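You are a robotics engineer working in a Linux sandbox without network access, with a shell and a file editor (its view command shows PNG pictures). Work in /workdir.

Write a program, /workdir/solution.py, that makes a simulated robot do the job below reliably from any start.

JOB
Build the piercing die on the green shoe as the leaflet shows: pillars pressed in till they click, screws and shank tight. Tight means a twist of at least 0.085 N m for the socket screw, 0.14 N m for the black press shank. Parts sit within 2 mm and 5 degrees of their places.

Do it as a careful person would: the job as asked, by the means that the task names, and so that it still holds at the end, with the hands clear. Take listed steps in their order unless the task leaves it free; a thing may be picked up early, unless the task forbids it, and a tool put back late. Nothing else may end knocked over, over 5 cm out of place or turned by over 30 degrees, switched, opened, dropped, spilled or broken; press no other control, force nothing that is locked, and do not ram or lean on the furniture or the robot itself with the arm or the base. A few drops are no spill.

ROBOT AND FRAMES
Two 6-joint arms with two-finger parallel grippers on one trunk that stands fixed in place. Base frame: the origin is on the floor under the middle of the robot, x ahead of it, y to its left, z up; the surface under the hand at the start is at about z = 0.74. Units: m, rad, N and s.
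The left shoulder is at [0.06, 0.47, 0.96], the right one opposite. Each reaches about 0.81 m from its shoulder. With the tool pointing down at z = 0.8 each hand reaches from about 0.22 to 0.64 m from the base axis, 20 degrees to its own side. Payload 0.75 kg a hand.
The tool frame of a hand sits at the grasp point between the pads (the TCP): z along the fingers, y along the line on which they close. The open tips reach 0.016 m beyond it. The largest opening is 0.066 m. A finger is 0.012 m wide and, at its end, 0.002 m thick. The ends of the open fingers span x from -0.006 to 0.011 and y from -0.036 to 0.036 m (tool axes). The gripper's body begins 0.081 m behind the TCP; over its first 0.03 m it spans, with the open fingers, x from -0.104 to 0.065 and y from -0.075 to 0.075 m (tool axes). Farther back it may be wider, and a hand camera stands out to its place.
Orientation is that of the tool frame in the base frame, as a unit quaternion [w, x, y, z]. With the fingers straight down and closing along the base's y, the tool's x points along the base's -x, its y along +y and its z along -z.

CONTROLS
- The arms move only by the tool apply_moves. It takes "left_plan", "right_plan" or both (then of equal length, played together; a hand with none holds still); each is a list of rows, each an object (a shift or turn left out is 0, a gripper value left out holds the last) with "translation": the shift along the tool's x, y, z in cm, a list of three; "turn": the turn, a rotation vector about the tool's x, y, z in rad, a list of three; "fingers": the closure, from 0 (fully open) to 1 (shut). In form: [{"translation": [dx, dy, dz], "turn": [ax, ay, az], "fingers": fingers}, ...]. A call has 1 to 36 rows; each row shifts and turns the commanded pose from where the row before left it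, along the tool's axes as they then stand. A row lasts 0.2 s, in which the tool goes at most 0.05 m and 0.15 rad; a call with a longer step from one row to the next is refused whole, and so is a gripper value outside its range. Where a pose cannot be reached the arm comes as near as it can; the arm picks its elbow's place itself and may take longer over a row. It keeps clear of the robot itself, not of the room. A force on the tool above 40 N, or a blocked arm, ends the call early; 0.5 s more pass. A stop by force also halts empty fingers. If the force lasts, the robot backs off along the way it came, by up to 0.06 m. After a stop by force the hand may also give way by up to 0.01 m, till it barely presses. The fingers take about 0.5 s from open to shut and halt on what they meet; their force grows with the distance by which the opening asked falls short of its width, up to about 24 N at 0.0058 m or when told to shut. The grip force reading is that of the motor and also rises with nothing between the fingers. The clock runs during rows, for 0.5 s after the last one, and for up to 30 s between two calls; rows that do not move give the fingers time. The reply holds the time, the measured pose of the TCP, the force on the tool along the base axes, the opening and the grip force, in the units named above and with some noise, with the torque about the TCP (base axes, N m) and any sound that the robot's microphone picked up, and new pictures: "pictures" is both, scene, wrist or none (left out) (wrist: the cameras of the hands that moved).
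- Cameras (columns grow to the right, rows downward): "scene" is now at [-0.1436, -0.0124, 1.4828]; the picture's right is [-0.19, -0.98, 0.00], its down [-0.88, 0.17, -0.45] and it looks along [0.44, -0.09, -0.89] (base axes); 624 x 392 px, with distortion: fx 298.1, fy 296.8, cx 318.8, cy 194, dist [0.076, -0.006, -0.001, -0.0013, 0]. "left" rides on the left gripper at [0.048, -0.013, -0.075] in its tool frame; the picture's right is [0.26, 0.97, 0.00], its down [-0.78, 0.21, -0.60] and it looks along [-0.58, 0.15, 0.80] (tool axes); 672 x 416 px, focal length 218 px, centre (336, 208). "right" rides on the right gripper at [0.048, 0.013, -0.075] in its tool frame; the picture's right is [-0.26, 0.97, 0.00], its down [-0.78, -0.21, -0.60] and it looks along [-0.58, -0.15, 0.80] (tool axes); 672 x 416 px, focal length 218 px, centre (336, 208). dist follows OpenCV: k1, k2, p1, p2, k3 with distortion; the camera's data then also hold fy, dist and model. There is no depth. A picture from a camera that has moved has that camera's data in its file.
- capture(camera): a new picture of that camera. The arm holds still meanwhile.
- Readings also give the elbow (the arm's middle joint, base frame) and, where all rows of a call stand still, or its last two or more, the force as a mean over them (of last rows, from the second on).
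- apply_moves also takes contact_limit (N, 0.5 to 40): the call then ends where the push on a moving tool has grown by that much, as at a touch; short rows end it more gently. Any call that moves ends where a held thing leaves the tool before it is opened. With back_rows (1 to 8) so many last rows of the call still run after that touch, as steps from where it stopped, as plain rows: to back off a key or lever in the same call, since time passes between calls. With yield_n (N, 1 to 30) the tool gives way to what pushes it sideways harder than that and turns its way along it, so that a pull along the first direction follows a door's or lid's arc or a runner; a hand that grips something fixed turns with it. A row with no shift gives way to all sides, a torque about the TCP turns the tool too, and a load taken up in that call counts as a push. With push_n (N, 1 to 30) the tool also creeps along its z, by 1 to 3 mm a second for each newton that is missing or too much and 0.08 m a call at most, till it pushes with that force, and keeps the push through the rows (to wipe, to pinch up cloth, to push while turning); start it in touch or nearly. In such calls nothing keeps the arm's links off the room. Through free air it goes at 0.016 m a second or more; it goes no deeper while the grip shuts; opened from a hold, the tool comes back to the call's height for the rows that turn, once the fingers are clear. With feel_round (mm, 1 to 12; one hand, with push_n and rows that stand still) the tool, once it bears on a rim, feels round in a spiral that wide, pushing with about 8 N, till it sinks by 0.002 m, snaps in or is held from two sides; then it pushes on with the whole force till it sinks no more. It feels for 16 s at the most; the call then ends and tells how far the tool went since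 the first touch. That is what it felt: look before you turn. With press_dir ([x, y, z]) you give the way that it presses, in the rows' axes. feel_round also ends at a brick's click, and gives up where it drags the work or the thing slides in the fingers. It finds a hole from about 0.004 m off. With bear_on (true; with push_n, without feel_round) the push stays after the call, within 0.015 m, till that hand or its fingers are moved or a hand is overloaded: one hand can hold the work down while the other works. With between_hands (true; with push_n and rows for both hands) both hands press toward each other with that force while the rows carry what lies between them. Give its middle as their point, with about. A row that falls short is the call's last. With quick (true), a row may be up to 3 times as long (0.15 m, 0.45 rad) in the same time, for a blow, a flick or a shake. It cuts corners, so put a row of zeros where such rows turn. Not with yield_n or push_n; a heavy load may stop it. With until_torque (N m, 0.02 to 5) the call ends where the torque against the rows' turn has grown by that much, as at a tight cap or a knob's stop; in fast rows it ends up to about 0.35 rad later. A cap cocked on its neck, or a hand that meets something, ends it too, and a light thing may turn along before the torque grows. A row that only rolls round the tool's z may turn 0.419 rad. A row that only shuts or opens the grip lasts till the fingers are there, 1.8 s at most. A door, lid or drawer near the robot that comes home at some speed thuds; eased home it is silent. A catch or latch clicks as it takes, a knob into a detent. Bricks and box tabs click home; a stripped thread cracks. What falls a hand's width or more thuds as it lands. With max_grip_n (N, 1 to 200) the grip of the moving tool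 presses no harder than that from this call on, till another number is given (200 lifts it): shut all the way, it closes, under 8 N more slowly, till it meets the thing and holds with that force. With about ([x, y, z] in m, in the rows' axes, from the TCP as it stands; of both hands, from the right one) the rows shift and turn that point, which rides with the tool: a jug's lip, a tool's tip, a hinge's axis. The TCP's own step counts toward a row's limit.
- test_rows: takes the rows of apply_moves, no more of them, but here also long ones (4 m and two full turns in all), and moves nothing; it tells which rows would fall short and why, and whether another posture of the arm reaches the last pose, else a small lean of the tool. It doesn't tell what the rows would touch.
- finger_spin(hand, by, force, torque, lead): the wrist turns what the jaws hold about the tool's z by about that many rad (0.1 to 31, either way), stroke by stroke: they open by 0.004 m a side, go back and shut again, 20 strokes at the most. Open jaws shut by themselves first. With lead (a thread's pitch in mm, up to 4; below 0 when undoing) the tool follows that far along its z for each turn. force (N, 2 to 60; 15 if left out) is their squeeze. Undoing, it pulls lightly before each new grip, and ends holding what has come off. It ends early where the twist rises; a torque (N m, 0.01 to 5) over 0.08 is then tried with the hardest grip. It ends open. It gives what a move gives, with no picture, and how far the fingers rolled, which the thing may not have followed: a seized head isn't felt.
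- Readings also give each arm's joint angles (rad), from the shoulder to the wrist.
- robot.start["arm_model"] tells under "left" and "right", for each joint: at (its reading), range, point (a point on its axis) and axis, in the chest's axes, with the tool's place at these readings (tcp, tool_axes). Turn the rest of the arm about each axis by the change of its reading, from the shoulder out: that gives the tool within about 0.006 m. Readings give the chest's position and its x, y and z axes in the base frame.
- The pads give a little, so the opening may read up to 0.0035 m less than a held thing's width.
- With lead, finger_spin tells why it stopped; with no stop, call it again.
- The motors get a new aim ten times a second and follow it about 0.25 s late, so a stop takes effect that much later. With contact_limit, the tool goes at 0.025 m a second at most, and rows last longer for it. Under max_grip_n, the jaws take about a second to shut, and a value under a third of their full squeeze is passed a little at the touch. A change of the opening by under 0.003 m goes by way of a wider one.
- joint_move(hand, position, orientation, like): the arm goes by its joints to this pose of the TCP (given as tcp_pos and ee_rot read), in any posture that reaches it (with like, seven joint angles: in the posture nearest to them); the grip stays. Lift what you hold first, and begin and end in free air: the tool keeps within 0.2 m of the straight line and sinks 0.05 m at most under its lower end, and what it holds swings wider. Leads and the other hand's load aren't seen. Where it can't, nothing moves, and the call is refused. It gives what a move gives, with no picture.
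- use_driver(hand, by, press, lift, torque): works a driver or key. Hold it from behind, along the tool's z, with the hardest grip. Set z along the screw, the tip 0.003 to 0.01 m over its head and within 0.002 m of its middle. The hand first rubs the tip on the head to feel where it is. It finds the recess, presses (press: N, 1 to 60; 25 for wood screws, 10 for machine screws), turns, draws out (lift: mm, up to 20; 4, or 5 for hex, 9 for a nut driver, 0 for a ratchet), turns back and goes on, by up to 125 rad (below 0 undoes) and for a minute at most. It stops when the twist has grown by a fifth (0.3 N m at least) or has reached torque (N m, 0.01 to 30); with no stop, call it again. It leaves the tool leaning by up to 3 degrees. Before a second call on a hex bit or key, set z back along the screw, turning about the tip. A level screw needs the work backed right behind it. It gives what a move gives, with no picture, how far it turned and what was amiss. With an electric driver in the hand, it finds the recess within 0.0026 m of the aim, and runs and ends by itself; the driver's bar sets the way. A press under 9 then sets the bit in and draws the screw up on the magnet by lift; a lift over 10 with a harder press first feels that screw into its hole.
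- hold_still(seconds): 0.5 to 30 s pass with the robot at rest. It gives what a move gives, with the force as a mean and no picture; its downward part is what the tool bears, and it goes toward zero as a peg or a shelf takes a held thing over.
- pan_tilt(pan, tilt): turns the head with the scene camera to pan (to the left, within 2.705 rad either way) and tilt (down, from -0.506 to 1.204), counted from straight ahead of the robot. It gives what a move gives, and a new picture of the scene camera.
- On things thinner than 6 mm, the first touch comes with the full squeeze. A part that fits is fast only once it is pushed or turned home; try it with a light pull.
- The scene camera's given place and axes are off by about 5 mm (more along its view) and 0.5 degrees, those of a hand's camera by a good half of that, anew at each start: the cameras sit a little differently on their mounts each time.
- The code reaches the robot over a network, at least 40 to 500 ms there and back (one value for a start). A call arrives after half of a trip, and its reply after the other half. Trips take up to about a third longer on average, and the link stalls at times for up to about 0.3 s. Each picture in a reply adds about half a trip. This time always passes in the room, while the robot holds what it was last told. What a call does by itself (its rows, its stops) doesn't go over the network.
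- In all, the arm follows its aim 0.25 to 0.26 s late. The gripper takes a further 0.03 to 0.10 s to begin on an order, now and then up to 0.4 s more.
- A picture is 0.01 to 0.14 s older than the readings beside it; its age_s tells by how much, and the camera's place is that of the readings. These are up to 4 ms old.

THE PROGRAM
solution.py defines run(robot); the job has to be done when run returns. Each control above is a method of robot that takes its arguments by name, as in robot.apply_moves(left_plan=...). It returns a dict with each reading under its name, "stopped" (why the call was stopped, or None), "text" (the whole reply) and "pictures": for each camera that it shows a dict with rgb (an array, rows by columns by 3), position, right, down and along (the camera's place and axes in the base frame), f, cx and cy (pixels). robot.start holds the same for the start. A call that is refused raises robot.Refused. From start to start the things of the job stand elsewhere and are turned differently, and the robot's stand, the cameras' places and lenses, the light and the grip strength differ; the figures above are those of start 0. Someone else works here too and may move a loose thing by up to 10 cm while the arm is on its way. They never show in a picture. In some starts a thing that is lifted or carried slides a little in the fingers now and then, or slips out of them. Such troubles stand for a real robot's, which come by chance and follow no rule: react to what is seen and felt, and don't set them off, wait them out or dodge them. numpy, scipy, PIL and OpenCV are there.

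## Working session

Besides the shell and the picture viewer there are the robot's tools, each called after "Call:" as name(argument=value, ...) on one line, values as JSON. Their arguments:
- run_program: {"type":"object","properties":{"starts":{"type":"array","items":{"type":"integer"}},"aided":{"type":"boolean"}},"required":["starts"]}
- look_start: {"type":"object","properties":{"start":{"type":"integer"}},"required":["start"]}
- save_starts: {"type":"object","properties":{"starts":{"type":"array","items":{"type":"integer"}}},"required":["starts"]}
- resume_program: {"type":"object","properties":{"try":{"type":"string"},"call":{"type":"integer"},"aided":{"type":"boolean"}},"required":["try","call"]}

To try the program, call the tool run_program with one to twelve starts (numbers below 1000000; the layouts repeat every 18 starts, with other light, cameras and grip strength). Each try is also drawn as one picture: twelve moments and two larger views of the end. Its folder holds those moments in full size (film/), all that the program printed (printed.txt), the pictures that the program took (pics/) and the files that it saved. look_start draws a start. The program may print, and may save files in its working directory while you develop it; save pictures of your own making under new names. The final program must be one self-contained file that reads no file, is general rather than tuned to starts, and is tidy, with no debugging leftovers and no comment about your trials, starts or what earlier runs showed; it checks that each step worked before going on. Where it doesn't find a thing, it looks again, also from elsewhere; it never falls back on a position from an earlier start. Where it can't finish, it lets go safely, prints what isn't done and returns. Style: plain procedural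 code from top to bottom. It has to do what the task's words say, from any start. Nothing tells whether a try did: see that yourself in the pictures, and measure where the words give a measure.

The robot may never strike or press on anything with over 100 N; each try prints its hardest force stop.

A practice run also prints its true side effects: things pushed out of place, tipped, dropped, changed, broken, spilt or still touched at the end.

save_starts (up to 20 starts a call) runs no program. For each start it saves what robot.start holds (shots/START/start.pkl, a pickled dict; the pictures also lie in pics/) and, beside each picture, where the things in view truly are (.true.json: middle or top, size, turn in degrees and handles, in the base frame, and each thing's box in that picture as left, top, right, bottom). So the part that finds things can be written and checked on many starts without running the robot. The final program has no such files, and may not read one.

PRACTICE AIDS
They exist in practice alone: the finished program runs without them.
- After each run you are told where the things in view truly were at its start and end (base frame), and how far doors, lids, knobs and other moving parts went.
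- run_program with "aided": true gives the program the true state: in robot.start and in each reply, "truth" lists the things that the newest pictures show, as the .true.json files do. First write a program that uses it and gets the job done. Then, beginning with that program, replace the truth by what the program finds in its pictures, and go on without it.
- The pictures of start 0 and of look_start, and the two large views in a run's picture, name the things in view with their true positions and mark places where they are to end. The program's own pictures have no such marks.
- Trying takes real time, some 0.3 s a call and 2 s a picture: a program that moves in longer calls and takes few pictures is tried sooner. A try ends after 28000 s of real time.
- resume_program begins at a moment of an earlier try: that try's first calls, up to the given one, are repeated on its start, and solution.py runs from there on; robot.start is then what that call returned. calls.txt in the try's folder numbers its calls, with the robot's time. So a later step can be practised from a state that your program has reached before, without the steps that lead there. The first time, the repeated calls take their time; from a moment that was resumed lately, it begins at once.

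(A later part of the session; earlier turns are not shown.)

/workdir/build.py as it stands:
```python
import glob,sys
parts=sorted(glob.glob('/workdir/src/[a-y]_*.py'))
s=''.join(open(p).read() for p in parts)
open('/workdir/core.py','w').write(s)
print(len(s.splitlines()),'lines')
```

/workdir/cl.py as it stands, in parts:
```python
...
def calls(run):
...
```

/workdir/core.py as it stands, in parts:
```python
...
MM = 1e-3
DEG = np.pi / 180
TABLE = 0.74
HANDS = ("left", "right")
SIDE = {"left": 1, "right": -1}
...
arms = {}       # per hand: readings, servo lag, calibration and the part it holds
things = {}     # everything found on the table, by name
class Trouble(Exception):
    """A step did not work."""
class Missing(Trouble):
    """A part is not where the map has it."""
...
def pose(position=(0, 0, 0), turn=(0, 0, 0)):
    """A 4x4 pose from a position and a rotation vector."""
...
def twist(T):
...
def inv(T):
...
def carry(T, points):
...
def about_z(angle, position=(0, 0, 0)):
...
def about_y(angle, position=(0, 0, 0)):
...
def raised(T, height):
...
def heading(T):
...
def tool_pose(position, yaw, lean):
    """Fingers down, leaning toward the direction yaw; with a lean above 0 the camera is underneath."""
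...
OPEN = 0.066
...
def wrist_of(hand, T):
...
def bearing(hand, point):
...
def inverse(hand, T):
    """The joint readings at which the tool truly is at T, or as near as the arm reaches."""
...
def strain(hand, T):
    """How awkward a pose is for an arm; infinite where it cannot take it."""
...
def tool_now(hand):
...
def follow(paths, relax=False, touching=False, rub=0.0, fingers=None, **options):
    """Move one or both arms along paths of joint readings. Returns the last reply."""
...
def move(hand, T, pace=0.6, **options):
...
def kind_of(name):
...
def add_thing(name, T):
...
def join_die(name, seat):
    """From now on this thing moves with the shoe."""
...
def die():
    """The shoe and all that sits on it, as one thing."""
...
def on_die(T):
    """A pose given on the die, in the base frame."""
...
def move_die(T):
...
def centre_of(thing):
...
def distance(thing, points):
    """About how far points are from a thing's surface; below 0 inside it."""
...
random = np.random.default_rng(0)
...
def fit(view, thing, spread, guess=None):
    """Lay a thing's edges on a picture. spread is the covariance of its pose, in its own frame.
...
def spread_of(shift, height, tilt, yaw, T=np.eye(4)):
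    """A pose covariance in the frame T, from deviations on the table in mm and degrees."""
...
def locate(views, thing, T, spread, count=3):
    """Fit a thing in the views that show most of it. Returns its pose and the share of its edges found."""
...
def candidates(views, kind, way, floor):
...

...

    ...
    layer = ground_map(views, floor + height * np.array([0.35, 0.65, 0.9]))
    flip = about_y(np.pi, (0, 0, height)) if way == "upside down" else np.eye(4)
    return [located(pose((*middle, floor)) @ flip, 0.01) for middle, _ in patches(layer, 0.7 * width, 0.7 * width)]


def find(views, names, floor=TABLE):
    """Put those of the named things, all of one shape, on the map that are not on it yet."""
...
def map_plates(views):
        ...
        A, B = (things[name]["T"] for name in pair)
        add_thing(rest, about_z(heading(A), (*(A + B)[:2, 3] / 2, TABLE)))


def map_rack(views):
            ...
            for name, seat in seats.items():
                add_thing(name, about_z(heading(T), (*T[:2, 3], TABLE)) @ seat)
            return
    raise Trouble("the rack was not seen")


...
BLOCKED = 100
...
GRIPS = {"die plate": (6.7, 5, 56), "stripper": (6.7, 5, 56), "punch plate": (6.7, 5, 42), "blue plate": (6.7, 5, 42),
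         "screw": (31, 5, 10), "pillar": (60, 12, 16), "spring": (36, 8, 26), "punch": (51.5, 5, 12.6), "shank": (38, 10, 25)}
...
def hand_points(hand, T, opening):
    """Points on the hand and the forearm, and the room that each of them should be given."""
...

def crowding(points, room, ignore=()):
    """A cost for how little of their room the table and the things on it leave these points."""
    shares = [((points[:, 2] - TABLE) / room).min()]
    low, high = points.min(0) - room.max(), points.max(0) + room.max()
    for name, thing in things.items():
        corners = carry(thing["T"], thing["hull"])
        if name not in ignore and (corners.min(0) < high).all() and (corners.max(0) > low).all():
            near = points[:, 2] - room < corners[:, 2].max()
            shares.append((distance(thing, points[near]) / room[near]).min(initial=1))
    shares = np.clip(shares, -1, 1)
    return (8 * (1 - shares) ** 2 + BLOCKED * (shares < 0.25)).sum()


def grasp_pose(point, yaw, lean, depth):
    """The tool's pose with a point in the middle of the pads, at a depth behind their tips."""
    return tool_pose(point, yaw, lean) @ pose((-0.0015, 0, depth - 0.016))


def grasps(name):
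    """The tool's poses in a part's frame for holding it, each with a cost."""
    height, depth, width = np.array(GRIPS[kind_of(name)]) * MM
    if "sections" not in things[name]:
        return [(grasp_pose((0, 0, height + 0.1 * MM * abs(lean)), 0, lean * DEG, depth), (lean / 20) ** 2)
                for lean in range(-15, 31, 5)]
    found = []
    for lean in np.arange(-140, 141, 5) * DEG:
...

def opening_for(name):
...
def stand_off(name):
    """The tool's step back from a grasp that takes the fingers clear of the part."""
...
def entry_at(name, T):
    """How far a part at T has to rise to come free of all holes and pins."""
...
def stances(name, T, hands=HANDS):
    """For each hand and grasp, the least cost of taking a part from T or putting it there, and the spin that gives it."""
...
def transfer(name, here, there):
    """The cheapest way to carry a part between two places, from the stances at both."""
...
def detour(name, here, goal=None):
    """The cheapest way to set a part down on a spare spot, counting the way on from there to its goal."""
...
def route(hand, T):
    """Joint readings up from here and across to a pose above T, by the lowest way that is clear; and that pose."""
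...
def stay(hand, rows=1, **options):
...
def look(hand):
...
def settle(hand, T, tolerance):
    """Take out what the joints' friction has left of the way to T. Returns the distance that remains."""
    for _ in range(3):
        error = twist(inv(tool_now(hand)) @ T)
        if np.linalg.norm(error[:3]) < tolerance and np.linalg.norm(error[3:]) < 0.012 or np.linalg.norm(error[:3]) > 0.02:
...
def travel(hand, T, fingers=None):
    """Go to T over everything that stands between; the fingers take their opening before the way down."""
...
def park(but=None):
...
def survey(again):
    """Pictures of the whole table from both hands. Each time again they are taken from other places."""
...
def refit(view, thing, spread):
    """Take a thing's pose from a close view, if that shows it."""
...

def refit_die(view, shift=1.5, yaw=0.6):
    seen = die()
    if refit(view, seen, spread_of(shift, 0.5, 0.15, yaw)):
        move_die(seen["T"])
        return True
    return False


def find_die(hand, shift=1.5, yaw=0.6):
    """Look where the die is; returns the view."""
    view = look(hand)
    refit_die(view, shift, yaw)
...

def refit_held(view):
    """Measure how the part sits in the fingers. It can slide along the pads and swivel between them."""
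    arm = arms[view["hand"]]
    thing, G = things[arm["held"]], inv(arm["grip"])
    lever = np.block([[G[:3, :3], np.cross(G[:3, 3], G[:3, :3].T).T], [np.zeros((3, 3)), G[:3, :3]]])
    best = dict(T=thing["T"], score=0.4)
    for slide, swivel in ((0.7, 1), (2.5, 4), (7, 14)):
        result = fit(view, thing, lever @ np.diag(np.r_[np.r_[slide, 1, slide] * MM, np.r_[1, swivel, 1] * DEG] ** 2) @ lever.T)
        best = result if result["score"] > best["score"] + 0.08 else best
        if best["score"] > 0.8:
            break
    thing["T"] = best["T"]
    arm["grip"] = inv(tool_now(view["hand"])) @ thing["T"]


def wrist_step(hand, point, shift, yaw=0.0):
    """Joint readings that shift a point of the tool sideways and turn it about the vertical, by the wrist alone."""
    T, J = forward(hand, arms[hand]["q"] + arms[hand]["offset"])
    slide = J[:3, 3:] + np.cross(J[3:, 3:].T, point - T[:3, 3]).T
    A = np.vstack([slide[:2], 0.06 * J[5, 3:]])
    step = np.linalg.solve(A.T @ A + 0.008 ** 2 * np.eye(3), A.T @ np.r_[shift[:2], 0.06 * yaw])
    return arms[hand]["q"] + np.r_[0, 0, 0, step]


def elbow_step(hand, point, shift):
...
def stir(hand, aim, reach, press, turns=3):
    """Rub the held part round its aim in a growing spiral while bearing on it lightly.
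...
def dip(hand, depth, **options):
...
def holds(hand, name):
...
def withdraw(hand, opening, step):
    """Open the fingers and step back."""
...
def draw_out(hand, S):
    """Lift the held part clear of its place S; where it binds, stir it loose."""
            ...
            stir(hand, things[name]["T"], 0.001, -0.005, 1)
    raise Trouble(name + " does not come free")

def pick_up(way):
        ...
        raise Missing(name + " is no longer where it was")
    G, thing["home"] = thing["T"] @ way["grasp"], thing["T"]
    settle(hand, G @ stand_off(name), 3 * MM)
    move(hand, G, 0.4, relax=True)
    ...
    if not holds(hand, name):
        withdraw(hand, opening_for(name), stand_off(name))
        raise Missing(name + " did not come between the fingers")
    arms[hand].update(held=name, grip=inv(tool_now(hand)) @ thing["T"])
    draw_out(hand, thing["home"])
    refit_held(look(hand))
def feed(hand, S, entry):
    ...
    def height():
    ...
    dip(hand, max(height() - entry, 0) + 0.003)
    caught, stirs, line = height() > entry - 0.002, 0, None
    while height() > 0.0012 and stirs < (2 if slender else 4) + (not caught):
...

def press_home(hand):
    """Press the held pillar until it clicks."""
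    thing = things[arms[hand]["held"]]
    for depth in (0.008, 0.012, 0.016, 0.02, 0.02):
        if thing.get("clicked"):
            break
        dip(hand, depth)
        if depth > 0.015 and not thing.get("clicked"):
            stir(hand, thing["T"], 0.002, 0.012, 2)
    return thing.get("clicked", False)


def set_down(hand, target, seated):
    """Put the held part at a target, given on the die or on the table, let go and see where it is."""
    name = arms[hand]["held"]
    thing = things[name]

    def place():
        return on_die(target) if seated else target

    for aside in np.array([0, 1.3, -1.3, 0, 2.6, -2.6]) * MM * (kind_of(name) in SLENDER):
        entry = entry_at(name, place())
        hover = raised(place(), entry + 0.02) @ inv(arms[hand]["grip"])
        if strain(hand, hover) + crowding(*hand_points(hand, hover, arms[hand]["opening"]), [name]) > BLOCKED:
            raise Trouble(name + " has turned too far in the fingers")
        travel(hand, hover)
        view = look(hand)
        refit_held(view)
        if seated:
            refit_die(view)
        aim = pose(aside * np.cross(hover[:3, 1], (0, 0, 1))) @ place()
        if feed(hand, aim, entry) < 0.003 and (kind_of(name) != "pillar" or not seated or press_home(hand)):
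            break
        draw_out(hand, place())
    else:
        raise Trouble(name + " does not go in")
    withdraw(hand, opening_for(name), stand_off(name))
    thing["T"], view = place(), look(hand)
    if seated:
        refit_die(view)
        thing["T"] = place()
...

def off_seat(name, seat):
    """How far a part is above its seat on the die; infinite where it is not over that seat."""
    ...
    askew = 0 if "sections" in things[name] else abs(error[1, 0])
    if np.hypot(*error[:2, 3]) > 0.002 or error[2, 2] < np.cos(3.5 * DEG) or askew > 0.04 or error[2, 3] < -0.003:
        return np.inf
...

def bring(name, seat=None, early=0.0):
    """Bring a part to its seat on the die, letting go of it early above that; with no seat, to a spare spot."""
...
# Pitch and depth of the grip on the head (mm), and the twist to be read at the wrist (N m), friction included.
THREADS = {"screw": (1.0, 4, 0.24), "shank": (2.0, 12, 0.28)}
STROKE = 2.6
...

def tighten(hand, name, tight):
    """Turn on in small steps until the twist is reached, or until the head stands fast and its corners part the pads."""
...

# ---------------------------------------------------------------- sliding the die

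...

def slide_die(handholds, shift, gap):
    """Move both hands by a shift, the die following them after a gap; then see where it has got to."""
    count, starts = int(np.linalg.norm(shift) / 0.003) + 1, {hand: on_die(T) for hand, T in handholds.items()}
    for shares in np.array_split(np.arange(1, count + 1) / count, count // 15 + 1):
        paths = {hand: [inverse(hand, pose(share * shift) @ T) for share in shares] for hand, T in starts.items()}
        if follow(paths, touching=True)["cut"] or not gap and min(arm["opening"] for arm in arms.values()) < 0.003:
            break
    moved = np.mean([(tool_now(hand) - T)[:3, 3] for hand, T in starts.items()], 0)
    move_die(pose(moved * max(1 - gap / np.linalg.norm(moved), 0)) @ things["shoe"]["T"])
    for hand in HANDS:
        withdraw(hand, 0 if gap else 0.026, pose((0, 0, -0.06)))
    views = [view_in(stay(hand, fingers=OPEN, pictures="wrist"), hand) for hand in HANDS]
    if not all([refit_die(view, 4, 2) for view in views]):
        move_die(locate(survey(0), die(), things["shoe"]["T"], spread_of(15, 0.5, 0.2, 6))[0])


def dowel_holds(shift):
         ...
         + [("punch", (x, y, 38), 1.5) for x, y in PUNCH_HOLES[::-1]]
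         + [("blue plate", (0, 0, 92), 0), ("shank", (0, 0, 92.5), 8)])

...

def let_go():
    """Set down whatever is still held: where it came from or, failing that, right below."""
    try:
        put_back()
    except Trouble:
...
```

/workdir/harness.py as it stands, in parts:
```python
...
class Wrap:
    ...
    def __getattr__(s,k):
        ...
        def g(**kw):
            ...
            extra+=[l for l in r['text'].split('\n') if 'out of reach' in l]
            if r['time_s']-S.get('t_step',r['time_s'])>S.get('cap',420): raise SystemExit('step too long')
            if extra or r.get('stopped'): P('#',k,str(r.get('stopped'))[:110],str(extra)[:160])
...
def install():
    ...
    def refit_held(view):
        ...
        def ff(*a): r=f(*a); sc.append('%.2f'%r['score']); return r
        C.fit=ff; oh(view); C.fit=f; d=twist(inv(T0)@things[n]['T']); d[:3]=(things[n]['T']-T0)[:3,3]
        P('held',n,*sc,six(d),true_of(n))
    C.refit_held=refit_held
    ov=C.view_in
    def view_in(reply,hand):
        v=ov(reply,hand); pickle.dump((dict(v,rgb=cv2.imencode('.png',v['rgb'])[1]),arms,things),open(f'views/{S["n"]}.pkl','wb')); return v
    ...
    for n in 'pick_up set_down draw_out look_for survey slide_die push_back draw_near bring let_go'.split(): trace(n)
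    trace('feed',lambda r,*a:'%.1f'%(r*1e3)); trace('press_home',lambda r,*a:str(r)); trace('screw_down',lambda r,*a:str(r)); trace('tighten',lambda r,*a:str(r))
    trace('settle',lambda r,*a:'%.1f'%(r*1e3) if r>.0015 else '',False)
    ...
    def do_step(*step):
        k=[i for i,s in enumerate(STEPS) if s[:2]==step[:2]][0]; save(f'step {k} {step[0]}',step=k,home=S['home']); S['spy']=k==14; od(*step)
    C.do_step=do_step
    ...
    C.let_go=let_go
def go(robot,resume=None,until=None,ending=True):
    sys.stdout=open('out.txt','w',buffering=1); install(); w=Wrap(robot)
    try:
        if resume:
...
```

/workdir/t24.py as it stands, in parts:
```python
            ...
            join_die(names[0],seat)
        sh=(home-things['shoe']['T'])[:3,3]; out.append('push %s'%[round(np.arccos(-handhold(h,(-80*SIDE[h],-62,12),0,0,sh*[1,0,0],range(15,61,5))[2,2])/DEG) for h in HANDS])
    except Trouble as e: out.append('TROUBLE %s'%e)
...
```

```bash
cd /workdir; for k in spring "punch plate" "blue plate" shank; do echo $k; python fd.py 031,033 "$k" | cut -c1-150; done; echo screw; python fd.py 031,033 screw | grep -v "33:54" | cut -c1-130 | awk '{$2="";print}' | head -30
```

```text
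spring
031:39 376 l c0.1 l-5 t(0,1)90 d85 d84 d80 m68 m56 m43 m31 m19 m6 m-2
031:39 403 l c0.8 l15 t(0,1)89 d86 s(0,0)83 d83 s(2,1)80 m65 m52 m39 m27 m12 m-1
031:45 399 r c1.1 l25 t(-1,0)93 d84 d84 s(2,-1)78 m69 m63 m56 m50 m40 m30 m20 m12 m2 m2 s(-2,1)-1 m-1
031:45 430 r c1.9 l35 t(-0,0)92 d85 d85 s(1,1)80 m68 m55 m44 m33 m22 m9 m-1
031:46 386 r c1.0 l25 t(-0,0)90 d84 d83 s(2,-1)76 m66 m59 m52 m43 m32 m21 m11 m1
031:46 412 r c0.1 l-5 t(0,-1)89 d85 d83 d82 s(3,-3)78 m68 m62 m56 m48 m40 m31 m23 m14 m4 m-0
031:49 332 l c0.1 l-5 t(1,0)90 d84 d82 s(-2,-0)79 m67 m59 m50 m39 m29 m20 m10 m-1
031:49 363 l c0.7 l25 t(0,1)94 d87 s(1,1)84 d80 m68 m58 m46 m35 m25 m15 m4 m-1
033:55 353 l c0.1 l-5 t(-0,1)91 d86 d84 d81 m69 m57 m46 m35 m24 m13 m3 m-0
033:59 397 r c0.8 l20 t(0,0)91 d87 d85 s(-1,1)80 m66 m52 m37 m22 m7 m-0
033:59 425 r c0.1 l-5 t(-0,-0)91 d86 d85 s(3,-1)80 m70 m63 m55 m46 m38 m29 m22 m14 m5 m1
033:62 377 l c0.1 l-5 t(0,0)91 d85 d82 m69 m57 m44 m32 m21 m9 m-2
033:62 405 l c0.7 l25 t(0,1)93 d86 d84 m74 m64 m54 m46 m37 m28 m17 m7 m0
punch plate
031:39 433 r c1.5 l-15 t(0,1)43 d40 s(-1,0)37 m24 m11 m0
031:45 455 r c0.8 l5 t(0,1)45 d37 m24 m12 m0
031:46 446 r c0.5 l5 t(-1,0)47 d40 d39 d36 m26 m16 m6 m0
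031:49 395 r c0.7 l0 t(1,0)43 d40 d37 m26 m14 m4 m1
033:59 453 r c0.3 l0 t(-0,1)46 d38 d36 m23 m9 m1
033:62 437 r c2.1 l20 t(0,-0)43 d42 s(-0,2)39 d38 s(-0,2)32 m21 m10 m-1
blue plate
033:59 605 r c0.3 l0 t(-0,1)27 d19 d16 m2 m0
033:62 576 r c1.7 l20 t(-1,0)29 d22 s(0,2)20 d19 s(-1,3)15 m5 m1
033:62 604 l c0.1 l0 t(0,0)27 d20 d19 s(-1,1)14 m2 m-1
shank
033:59 628 r c6.4 l45 t(0,-0)5 d1 s(1,1)-2 d-2
033:62 627 r c0.4 l20 t(1,0)0 d-1
screw
031:39  l c0.1 l5 t(0,0)24 d18 d18 s(-0,1)18 d18 s(-0,1)18 d18
031:39  l c0.1 l5 t(2,1)25 d18 d18 s(1,-1)18 d18 s(1,-0)18 d18
031:39  l c0.1 l5 t(-0,-1)24 d20 d18 s(-2,-2)18 d18 s(-2,-2)18 d18
031:39  l c0.1 l5 t(1,2)25 d19 d18 s(-1,1)16 m8 m-0
031:39  r c1.2 l25 t(-1,1)25 d19 d16 m8 m1
031:43  r c0.9 l25 t(-0,-0)22 d21 s(2,-1)17 d15 m8 m2 m1 m1 s(1,0)1 m1
031:44  l c2.1 l35 t(1,-0)22 d19 d16 m8 m1
031:45  r c0.7 l20 t(-2,1)24 d19 d16 m7 m0
031:45  r c0.0 l-5 t(-1,2)26 d22 s(1,-1)18 d13 m5 m-0
031:46  l c0.0 l0 t(0,1)24 d18 d15 m8 m-0
031:46  l c0.3 l10 t(-0,-0)23 d21 s(-0,0)18 d14 m7 m-0
031:49  r c0.3 l20 t(-0,0)25 d20 s(1,-1)16 d14 m6 m1
031:49  r c1.0 l25 t(-0,1)24 d22 s(-0,-0)18 d14 m6 m0
031:50  r c0.1 l10 t(-2,1)26 d24 s(-1,0)24 d24 s(-0,-0)23 d23
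031:50  r c0.1 l10 t(-3,2)28 d24 s(-1,2)23 d23 s(-2,2)23 d23
031:50  r c0.1 l10 t(1,-0)24 d19 d17 d16 s(3,-2)14 m10 m4 m1 m1
031:58  r c0.0 l5 t(-0,0)22 d20 s(0,2)18 d16 m8 m0
033:55  l c0.0 l0 t(0,0)23 d18 d15 m6 m0
033:55  r c0.0 l0 t(-1,0)25 d19 d16 m8 m1
033:59  r c0.1 l10 t(-1,0)25 d18 d13 m6 m0
033:59  r c3.6 l35 t(-1,1)23 d23 s(2,-0)19 d16 m9 m2 m1 m1 s(1,1)1 m1 s(2,1)2 m1
033:62  l c2.1 l35 t(2,1)26 d21 s(1,-0)19 d16 m8 m0
033:62  l c2.9 l35 t(0,0)24 d19 d17 s(-2,0)13 m5 m0
033:66  r c0.4 l15 t(-0,0)24 d18 d16 m7 m0
033:66  r c0.0 l5 t(-2,1)26 d18 d15 m6 m-0
```

```bash
cd /workdir; cat ed.py; cat > e1.py <<'E'
from ed import *
# planner
between(F,'def crowding(','def grasp_pose(','''def crowding(points, room, ignore=()):
    """A cost for how little of their room the table and the things on it leave these points."""
    gaps = [points[:, 2] - TABLE]
    low, high = points.min(0) - room.max(), points.max(0) + room.max()
    for name, thing in things.items():
        corners = carry(thing["T"], thing["hull"])
        if name not in ignore and (corners.min(0) < high).all() and (corners.max(0) > low).all():
            near = points[:, 2] - room < corners[:, 2].max()
            gaps.append(room.copy())
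            gaps[-1][near] = distance(thing, points[near])
    shares = np.clip((gaps / room).min(1), -1, 1)
    return (8 * (1 - shares) ** 2 + BLOCKED * (gaps < 0.35 * room - 0.0015).any(1)).sum()


''')
sub(F,'''    height, depth, width = np.array(GRIPS[kind_of(name)]) * MM
    if "sections" not in things[name]:''','''    height, depth, width = np.array(GRIPS[kind_of(name)]) * MM
    for arm in arms.values():
        if arm["held"] == name:
            return [(inv(arm["grip"]), 0)]
    if "sections" not in things[name]:''')
# map
sub(E,'''    flip = about_y(np.pi, (0, 0, height)) if way == "upside down" else np.eye(4)''','''    flip = about_y(np.pi, (0, 0, height)) if way == "upside down" and len(thing["sections"]) > 1 else np.eye(4)''')
sub(E,'''        add_thing(rest, about_z(heading(A), (*(A + B)[:2, 3] / 2, TABLE)))
''','''        add_thing(rest, about_z(heading(A), (*(A + B)[:2, 3] / 2, TABLE)))
        things[pair[0]]["home"], things[pair[1]]["home"] = A, B
''')
sub(E,'''                add_thing(name, about_z(heading(T), (*T[:2, 3], TABLE)) @ seat)
''','''                add_thing(name, about_z(heading(T), (*T[:2, 3], TABLE)) @ seat)
                things[name]["home"] = things[name]["T"]
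''')
# hands
between(G,'def refit_die(','def find_die(','''def refit_die(view, shift=1.5, yaw=0.6):
    """Take the die's pose from a close view; a wider search has to fit better to be believed."""
    for widen, enough, count in ((1, 0.48, 0), (4, 0.62, 100)):
        result = fit(view, die(), spread_of(shift * widen, 0.5, 0.15, yaw * widen))
        if result["score"] > enough and result["count"] > count:
            move_die(result["T"])
            return True
    return False


''')
between(G,'def refit_held(','def wrist_step(','''def refit_held(view):
    """Measure how the part sits in the fingers; it can slide along the pads and swivel between them.

    Returns whether it sits much as it did."""
    arm, tool = arms[view["hand"]], tool_now(view["hand"])
    thing = things[arm["held"]]
    best = dict(T=thing["T"], score=0.7 if kind_of(arm["held"]) == "screw" else 0.4)
    trials = [(0.7, 1, 0), (2.5, 4, 0), (7, 14, 0)] + [(5, 10, angle) for angle in (-25, 25, -50, 50, -75, 75)]
    seen = 0
    for slide, swivel, angle in trials:
        if best["score"] > 0.8 or angle and seen > 0.62:
            break
        G = inv(about_y(angle * DEG) @ arm["grip"])
        lever = np.block([[G[:3, :3], np.cross(G[:3, 3], G[:3, :3].T).T], [np.zeros((3, 3)), G[:3, :3]]])
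        spread = np.diag(np.r_[np.r_[slide, 1, slide] * MM, np.r_[1, swivel, 1] * DEG] ** 2)
        result = fit(view, thing, lever @ spread @ lever.T, tool @ inv(G))
        best = result if result["score"] > max(best["score"] + 0.08, 0.62 * bool(angle)) else best
        seen = max(seen, result["score"] * (not angle))
    change = twist(inv(thing["T"]) @ best["T"])
    thing["T"], arm["grip"] = best["T"], inv(tool) @ best["T"]
    return np.linalg.norm(change[:3]) < 0.008 and np.linalg.norm(change[3:]) < 6 * DEG


''')
# carry
sub(H,'''    raise Trouble(name + " does not come free")''','''    withdraw(hand, opening_for(name), stand_off(name))
    raise Missing(name + " does not come free")''')
sub(H,'''    G, thing["home"] = thing["T"] @ way["grasp"], thing["T"]
''','''    G = thing["T"] @ way["grasp"]
''')
sub(H,'draw_out(hand, thing["home"])','draw_out(hand, thing["T"])')
between(H,'    caught, stirs, line = height()','def press_home(','''    if 0 < entry < 0.006:       # too shallow to tell by the height whether the part is in
        for reach in (0.002, 0.0035):
            stir(hand, S, reach, 0.0025)
    caught, stirs, line = height() > entry - 0.002, 0, None
    while height() > 0.0012 and stirs < (2 if slender or line is None else 4) + (not caught):
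        if caught:
            stirs += 1
            reach = 0.001 + stirs * (0.0005 if slender else 0.001)
            press = 0.0025 + 0.0015 * stirs * (line is not None)
            stir(hand, thing["T"] if height() < entry - 0.003 else S, reach, press, 1 + stirs + (not slender))
        before = height()
        if before < -0.001:
            break
        if before < entry - 0.005:
            line = tool_now(hand) if line is None else line
            step = min(before + 0.002, 0.008 if slender else 0.012)
            move(hand, raised(line, tool_now(hand)[2, 3] - step - line[2, 3]), 0.25, touching=True)
        else:
            step = min(before + 0.002, 0.004)
            dip(hand, step)
        caught = before - height() < 0.4 * min(step, before)
        stirs *= before - height() < 0.005
    return height()


''')
between(H,'def press_home(','def off_seat(','''def press_home(hand):
    """Press the held pillar until it clicks. If it seems to sink far, it is only giving way in the fingers."""
    thing = things[arms[hand]["held"]]
    lowest = thing["T"][2, 3] - 0.006
    for depth in (0.008, 0.012, 0.016, 0.02, 0.02):
        if thing.get("clicked") or thing["T"][2, 3] < lowest:
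            break
        dip(hand, depth)
        if depth > 0.015 and not thing.get("clicked"):
            stir(hand, thing["T"], 0.002, 0.012, 2)
    return thing.get("clicked", False)


def set_down(hand, target, seated):
    """Put the held part at a target, given on the die or on the table, let go and see where it is."""
    name = arms[hand]["held"]
    thing = things[name]

    def place():
        return on_die(target) if seated else target

    for aside in np.array([0, 1.3, -1.3, 0, 2.6, -2.6]) * MM * ("sections" in thing):
        entry = entry_at(name, place())
        hover = raised(place(), entry + 0.02) @ inv(arms[hand]["grip"])
        if strain(hand, hover) + crowding(*hand_points(hand, hover, arms[hand]["opening"]), [name]) > BLOCKED:
            raise Trouble(name + " has turned too far in the fingers")
        travel(hand, hover)
        view = look(hand)
        if not refit_held(view):
            continue
        if seated:
            refit_die(view)
        aim = pose(aside * np.cross(hover[:3, 1], (0, 0, 1))) @ place()
        if -0.004 < feed(hand, aim, entry) < 0.003 and (kind_of(name) != "pillar" or not seated or press_home(hand)):
            break
        draw_out(hand, place())
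    else:
        raise Trouble(name + " does not go in")
    withdraw(hand, opening_for(name), stand_off(name))
    thing["T"], view = place(), look(hand)
    if seated:
        refit_die(view)
        thing["T"] = place()
    if not refit(view, thing, spread_of(0.7 if seated else 2, 4 if seated else 0.7, 1, 1, thing["T"])):
        raise Missing(name + " is not seen where it was put")


def put_aside():
    """Set down what a hand still holds: on its old place in the rack or on its rest, else on a spare spot."""
    for hand, arm in arms.items():
        if arm["held"]:
            name, here, home = arm["held"], {(hand, 0): (0, 0)}, things[arm["held"]].get("home")
            way = dict(transfer(name, here, {} if home is None else stances(name, home, [hand])), target=home)
            if way["cost"] > 14:
                way = min(way, detour(name, here), key=lambda way: way["cost"])
            if way["cost"] == np.inf:
                raise Trouble("there is no place for " + name)
            set_down(hand, way["target"] @ about_z(way["spins"][1]), False)


def look_for(name, places, again):
    """Find a part anew: at the places where it may have stayed, else anywhere on the table."""
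    views, thing = survey(again), things.pop(name)
    move_die(locate(views, die(), things["shoe"]["T"], spread_of(3, 0.5, 0.2, 1.5))[0])
    twins = [other for other in things.values() if (other["size"][:2] == thing["size"][:2]).all()]
    try:
        found = [locate(views, thing, T, spread_of(3, 3, 2, 3, T), 5) for T in places]
        found = [(T, score) for T, score in found
                 if score > 0.62 and all(distance(twin, centre_of(dict(thing, T=T))) > 0.003 for twin in twins)]
        if not found:
            find(views, [name])
        thing["T"] = max(found, key=lambda entry: entry[1])[0] if found else things[name]["T"]
    finally:
        things[name] = thing


''')
sub(H,'np.hypot(*error[:2, 3]) > 0.002 or error[2, 2] < np.cos(3.5 * DEG) or askew > 0.04 or error[2, 3] < -0.003','np.hypot(*error[:2, 3]) > 0.0035 or error[2, 2] < np.cos(3.5 * DEG) or askew > 0.04 or error[2, 3] < -0.004')
s=open(H).read(); i=s.index('def bring('); open(H,'w').write(s[:i]+'''def bring(name, seat=None, early=0.0, finish=None):
    """Bring a part to its seat on the die, letting go of it early above that, and finish it there.

    With no seat, bring it to a spare spot."""
    places, lost = [things[name]["T"]], 0
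    for _ in range(9):
        try:
            if lost:
                look_for(name, places, lost - 1)
                lost = 0
            put_aside()
            if seat is not None and off_seat(name, seat) < 0.003 + early * bool(finish):
                return finish(name, seat, early) if finish else None
            way = best_way(name, None if seat is None else raised(seat, early))
            target = way["target"] @ about_z(way["spins"][1])
            places = [things[name]["T"], on_die(target) if way["seated"] else target]
            pick_up(way)
            set_down(way["hand"], target, way["seated"])
            if seat is None:
                return None
        except Trouble as trouble:
            print(trouble)
            lost += bool(lost) or isinstance(trouble, Missing)
    raise Trouble(name + " could not be put in its place")
''')
# job
sub(I,'{"screw": (1.0, 4, 0.24), "shank": (2.0, 12, 0.28)}','{"screw": (1.0, 4, 0.21), "shank": (1.5, 12, 0.26)}')
between(I,'def tighten(','# ---------------------------------------------------------------- sliding','''def tighten(hand, name, head, tight):
    """Turn on in small steps until the twist is reached, or until the head stands fast and its corners part the pads.

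    The pads' middle is kept over the head, which would otherwise work its way out of them."""
    stay(hand, fingers=0)
    twists, narrowest = [0.0], arms[hand]["opening"]
    while holds(hand, name) and rolled(hand) < STROKE:
        pads, along = carry(tool_now(hand), (0.002, 0, 0.016)), tool_now(hand)[:3, 0]
        q = wrist_step(hand, pads, along * (along @ (head - pads))) - [0, 0, 0, 0, 0, 0.22 * SIDE[hand]]
        twists.append(follow({hand: [q]}, touching=True)[hand + "_wrist_torque"][2])
        narrowest = min(narrowest, arms[hand]["opening"])
        if min(twists[-2:]) >= tight or arms[hand]["opening"] > narrowest + 0.3 * MM and max(twists[-3:]) > 0.15:
            return True
    return False


def screw_down(name, seat, length):
    """Turn a part that stands in its thread down by the thread's length, and tighten it."""
    thing, (pitch, depth, tight) = things[name], THREADS[kind_of(name)]
    opening, lead = (GRIPS[kind_of(name)][2] + 8) * MM, pitch * MM / (2 * np.pi)

    def tips(height):
        return carry(on_die(seat), (0, 0, thing["size"][2] - depth * MM + max(height, 0)))

    def upright(hand, height):
        return tool_pose(tips(height + 0.016), bearing(hand, tips(0)) + STROKE, 0)

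    hand = min(HANDS, key=lambda hand: np.linalg.norm(wrist_of(hand, upright(hand, 0))))
    to_go, done = length / lead, False
    park(but=hand)
    for attempt in range(4):
        travel(hand, upright(hand, max(to_go * lead, 0) + depth * MM + 0.02), opening)
        find_die(hand)
        move(hand, upright(hand, max(to_go * lead, 0) + 0.002), 0.3)
        while not done and to_go > -25:
            centre_on(hand, tips(to_go * lead), max(to_go * lead - 0.001, 0))
            start = rolled(hand)
            if to_go > 3.5 and not attempt:
                roll(hand, min(STROKE, start + to_go - 2), fingers=0)
            else:
                done = tighten(hand, name, tips(0), tight)
            if done or not holds(hand, name):
                break
            to_go -= rolled(hand) - start
            roll(hand, -STROKE, fingers=opening)
        withdraw(hand, opening, stand_off(name))
        if done or to_go <= -25:
            break
    if not done:
        raise Missing(name + " does not get tight")


''')
between(I,'def slide_die(','    moved = np.mean(','''def slide_die(handholds, shift, gap):
    """Move both hands by a shift, the die following them after a gap; then see where it has got to.

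    The die's drag and the joints' friction may add up to a stop on force; a few of these are ridden out."""
    starts, length = {hand: on_die(T) for hand, T in handholds.items()}, np.linalg.norm(shift)
    done, stops = 0.0, 0
    while done < 1 and stops < 6 and (gap or min(arm["opening"] for arm in arms.values()) > 0.003):
        shares = np.unique(np.minimum(done + np.arange(1, 16) * 0.003 / length, 1))
        lifts = np.clip(0.4 * (shares * length - gap), 0, 0.5 * gap)     # a pushing finger would bear down on the die
        paths = {hand: [inverse(hand, raised(pose(share * shift) @ T, lift)) for share, lift in zip(shares, lifts)]
                 for hand, T in starts.items()}
        done = shares[-1]
        if follow(paths, touching=True)["cut"]:
            done = min((tool_now(hand) - T)[:3, 3] @ shift for hand, T in starts.items()) / length ** 2
            stops += 1
''')
sub(I,'("shank", (0, 0, 92.5), 8)','("shank", (0, 0, 92.5), 5)')
between(I,'    for _ in range(3):\n        bring(names[0]','def let_go(','''    bring(names[0], seat, early, screw_down if kind in THREADS else None)
    join_die(names[0], seat)


''')
sub(I,'''    """Set down whatever is still held: where it came from or, failing that, right below."""
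    try:
        put_back()''','''    """Set down whatever is still held: in a good place or, failing that, right below."""
    try:
        put_aside()''')
E
python e1.py && python build.py && sed -n '/^def slide_die/,/^def dowel_holds/p' core.py | tail -12
```

```text
def sub(f,a,b):
    s=open(f).read(); assert s.count(a)==1,(f,a,s.count(a)); open(f,'w').write(s.replace(a,b))
def between(f,a,b,new):
    s=open(f).read(); i=s.index(a); j=s.index(b,i) if b else len(s); open(f,'w').write(s[:i]+new+s[j:])
A,B,Cc,D,E,F,G,H,I=['/workdir/src/'+x+'.py' for x in('a_head','b_arm','c_parts','d_see','e_map','f_plan','g_hands','h_carry','i_job')]
1793 lines
            done = min((tool_now(hand) - T)[:3, 3] @ shift for hand, T in starts.items()) / length ** 2
            stops += 1
    moved = np.mean([(tool_now(hand) - T)[:3, 3] for hand, T in starts.items()], 0)
    move_die(pose(moved * max(1 - gap / np.linalg.norm(moved), 0)) @ things["shoe"]["T"])
    for hand in HANDS:
        withdraw(hand, 0 if gap else 0.026, pose((0, 0, -0.06)))
    views = [view_in(stay(hand, fingers=OPEN, pictures="wrist"), hand) for hand in HANDS]
    if not all([refit_die(view, 4, 2) for view in views]):
        move_die(locate(survey(0), die(), things["shoe"]["T"], spread_of(15, 0.5, 0.2, 6))[0])


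def dowel_holds(shift):
```

```bash
cd /workdir; cat > e2.py <<'E'
from ed import *
between(H,'def set_down(','    withdraw(hand, opening_for(name), stand_off(name))\n    thing["T"], view','''def hover_over(hand, S):
    """Hold the part above its place S, wherever it now sits in the fingers. Returns a view from there."""
    name = arms[hand]["held"]
    for _ in range(3):
        hover = raised(S, entry_at(name, S) + 0.02) @ inv(arms[hand]["grip"])
        if strain(hand, hover) + crowding(*hand_points(hand, hover, arms[hand]["opening"]), [name]) > BLOCKED:
            break
        travel(hand, hover)
        view = look(hand)
        if refit_held(view):
            return view
    raise Trouble(name + " has turned too far in the fingers")


def set_down(hand, target, seated):
    """Put the held part at a target, given on the die or on the table, let go and see where it is."""
    name = arms[hand]["held"]
    thing = things[name]

    def place():
        return on_die(target) if seated else target

    for aside in np.array([0, 1.3, -1.3, 0, 2.6, -2.6]) * MM * ("sections" in thing):
        view = hover_over(hand, place())
        if seated:
            refit_die(view)
        aim = pose(aside * np.cross(tool_now(hand)[:3, 1], (0, 0, 1))) @ place()
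        height = feed(hand, aim, entry_at(name, place()))
        if -0.004 < height < 0.003 and (kind_of(name) != "pillar" or not seated or press_home(hand)):
            break
        draw_out(hand, place())
    else:
        raise Trouble(name + " does not go in")
''')
f='/workdir/harness.py'
sub(f,"C.fit=ff; oh(view); C.fit=f;","C.fit=ff; r=oh(view); C.fit=f;")
sub(f,"        P('held',n,*sc,six(d),true_of(n))\n","        P('held',n,*sc,six(d),true_of(n)); return r\n")
sub(f,"    ov=C.view_in\n","""    ord_=C.refit_die
    def refit_die(view,*a):
        T0=things['shoe']['T']; sc=[]; f=C.fit
        def ff(*a): r=f(*a); sc.append('s%.2f n%d'%(r['score'],r['count'])); return r
        C.fit=ff; r=ord_(view,*a); C.fit=f; d=twist(inv(T0)@things['shoe']['T']); d[:3]=(things['shoe']['T']-T0)[:3,3]
        P('fit die',*sc,six(d)[[0,1,5]],true_of('shoe')[:30]); return r
    C.refit_die=refit_die
    ot=C.tighten
    def tighten(hand,*a):
        f=C.follow
        def ff(*b,**k): r=f(*b,**k); P('roll %.2f '%rolled(hand)+foot(hand)); return r
        C.follow=ff
        try: return ot(hand,*a)
        finally: C.follow=f
    C.tighten=tighten
    olf=C.look_for
    def look_for(name,places,again):
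        pickle.dump((name,places,arms,things,table_top,S['n']),open(f'lost_{S["n"]}.pkl','wb')); S['t_step']=S['t']
        if again>1: raise SystemExit('lost for good')
        olf(name,places,again); P('found',name,np.round(centre_of(things[name])*1e3),'tilt %.0f'%(np.arccos(things[name]['T'][2,2])/DEG),true_of(name))
    C.look_for=look_for
    oho=C.hover_over
    def hover_over(hand,T):
        name=arms[hand]['held']
        if S.get('drop_from',99)<=S.get('k',-1) and name not in S.setdefault('dropped',[]):
            S['dropped'].append(name); hover=raised(T,entry_at(name,T)+.02)@inv(arms[hand]['grip']); path=route(hand,hover)[0]
            share=np.random.default_rng(S['n']).uniform(.25,1); P('DROP',name,'%.2f'%share)
            follow({hand:path[:max(1,int(share*len(path)))]}); stay(hand,fingers=min(OPEN,arms[hand]['opening']+.012)); stay(hand,fingers=0)
        return oho(hand,T)
    C.hover_over=hover_over
    ov=C.view_in
""")
sub(f,"S['spy']=k==14; od(*step)","S['spy']=False; S['k']=k; od(*step)")
sub(f,"def go(robot,resume=None,until=None,ending=True):\n    sys.stdout=open('out.txt','w',buffering=1); install(); w=Wrap(robot)\n",
"""def layout(robot):
    shoe=lambda L:np.array([x['centre'] for x in L if 'shoe' in x['name']][0])
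    def of(k):
        j=json.load(open(f'/workdir/shots/{k}/pics/000_scene.true.json')); return shoe(j if isinstance(j,list) else j['things'])
    return min(range(18),key=lambda k:np.linalg.norm(of(k)-shoe(robot.start['truth'])))
def go(robot,resume=None,until=None,ending=True,drops={}):
    sys.stdout=open('out.txt','w',buffering=1); install(); w=Wrap(robot)
    if drops: S['drop_from']=drops.get(layout(robot),99); P('layout',layout(robot),'drops from',S['drop_from'])
""")
sub(f,"S.get('cap',420): raise SystemExit('step too long')","S.get('cap',420) or r['time_s']>2900: raise SystemExit('step too long')")
sub(f,"if not isinstance" if False else "trace('screw_down',lambda r,*a:str(r))","trace('screw_down')")
E
python e2.py && python build.py && cat stub.py && python - <<'E'
import json,numpy as np
P=[]
for k in range(18):
    j=json.load(open(f'/workdir/shots/{k}/pics/000_scene.true.json')); L=j if isinstance(j,list) else j['things']; P.append([x['centre'] for x in L if 'shoe' in x['name']][0])
P=np.array(P); D=np.linalg.norm(P[:,None]-P,axis=2)+np.eye(18); print(D.min())
E
sed -i "s/handhold(h,(-80\*SIDE\[h\],-62,12),0,0,sh\*\[1,0,0\],range(15,61,5))/handhold(h,(-80*SIDE[h],-62,12),0,0,sh*[1,0,0])/" t24.py; ls v/found*; python t24.py 2 16 12 | cut -c1-700
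```

```text
1801 lines
import sys; sys.path.insert(0,'/workdir')
import harness
def run(robot): harness.go(robot)
v/found0.pkl
v/found1.pkl
v/found10.pkl
v/found12.pkl
v/found13.pkl
v/found16.pkl
v/found2.pkl
v/found4.pkl
v/found5.pkl
v/found6.pkl
v/found7.pkl
v/found8.pkl
== 2 [0.5  0.05] shift [-0.16 -0.01] [35, 35] ['spring 1', 'spring 2', 'screw 1']
spring 1 l c0.0 lean 0 -> [0.44 0.47] | spring 2 l c0.2 lean 0 -> [0.36 0.4 ] | screw 1 l c0.1 lean -5 -> [0.36 0.5 ] | die plate l c0.5 lean 0 | stripper l c0.3 lean 0 | screw 1 l c0.0 lean -5 | screw 2 r c0.0 lean 0 | pillar 2 l c0.3 lean 15 | pillar 1 l c0.0 lean 0 | spring 1 l c0.1 lean -5 | spring 2 l c0.8 lean -20 | punch plate r c1.1 lean 10 | punch 4 l c0.1 lean 10 | punch 1 l c0.0 lean 0 | punch 3 l c0.0 lean 0 | punch 2 l c0.0 lean 0 | blue plate r c1.0 lean 15 | shank r c13.6 lean 50 | push [30, 25] 91s
== 16 [ 0.55 -0.  ] shift [-0.2  0. ] [35, 35] ['spring 1', 'screw 1', 'screw 2']
spring 1 l c0.4 lean 10 -> [0.44 0.45] | screw 1 r c0.2 lean 5 -> [ 0.44 -0.46] | screw 2 r c0.0 lean -5 -> [ 0.36 -0.43] | die plate l c0.6 lean 0 | stripper l c0.5 lean 0 | screw 1 r c0.6 lean 15 | screw 2 r c0.0 lean -5 | pillar 2 l c0.5 lean 20 | pillar 1 l c0.1 lean 10 | spring 1 l c0.1 lean -5 | spring 2 r c15.5 lean 60 | punch plate r c0.5 lean 5 | punch 4 l c0.2 lean 15 | punch 3 l c0.1 lean 10 | punch 1 l c0.0 lean 5 | punch 2 l c0.1 lean 5 | blue plate r c0.5 lean 5 | shank r c0.2 lean 5 | push [25, 25] 99s
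== 12 [0.45 0.  ] shift [-0.11  0.  ] [35, 35] ['spring 2']
spring 2 l c0.0 lean 0 -> [0.44 0.45] | die plate l c0.8 lean 0 | stripper l c0.3 lean 0 | screw 2 r c0.4 lean 15 | screw 1 r c0.0 lean 0 | pillar 1 l c0.4 lean 20 | pillar 2 l c0.0 lean 0 | spring 1 l c0.1 lean -5 | spring 2 l c1.0 lean 25 | punch plate r c0.9 lean 0 | punch 4 l c0.2 lean 15 | punch 3 l c0.1 lean 10 | punch 1 l c0.0 lean 5 | punch 2 l c0.0 lean 0 | blue plate r c0.5 lean 5 | shank r c20.6 lean -105 -> [ 0.44 -0.43] lying | shank r c4.7 lean 45 | push [25, 25] 100sTraceback (most recent call last):
  File "<stdin>", line 4, in <module>
IndexError: list index out of range
```

```bash
cd /workdir; python - <<'E'
from ed import *
between('/workdir/harness.py','def layout(','def go(','''def layout(robot):
    def same(k):
        j=json.load(open(f'/workdir/shots/{k}/pics/000_scene.true.json')); L=j if isinstance(j,list) else j['things']
        return sum(np.linalg.norm(np.subtract(x['centre'],y['centre']))<.004 for x in L for y in robot.start['truth'])
    return max(range(18),key=same)
''')
E
cat > solution.py <<'E'
import sys; sys.path.insert(0,'/workdir')
import harness
def run(robot): harness.go(robot,drops={3:0,5:1,7:2,9:4,10:6,13:9})
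E
python - <<'E'
import harness,pickle,types
from cl import calls
c=calls('033_start59'); print(harness.layout(types.SimpleNamespace(start=dict(truth=c[3][2]['truth']))))
E
python -m pyflakes core.py 2>/dev/null | head
```

```text
5
```

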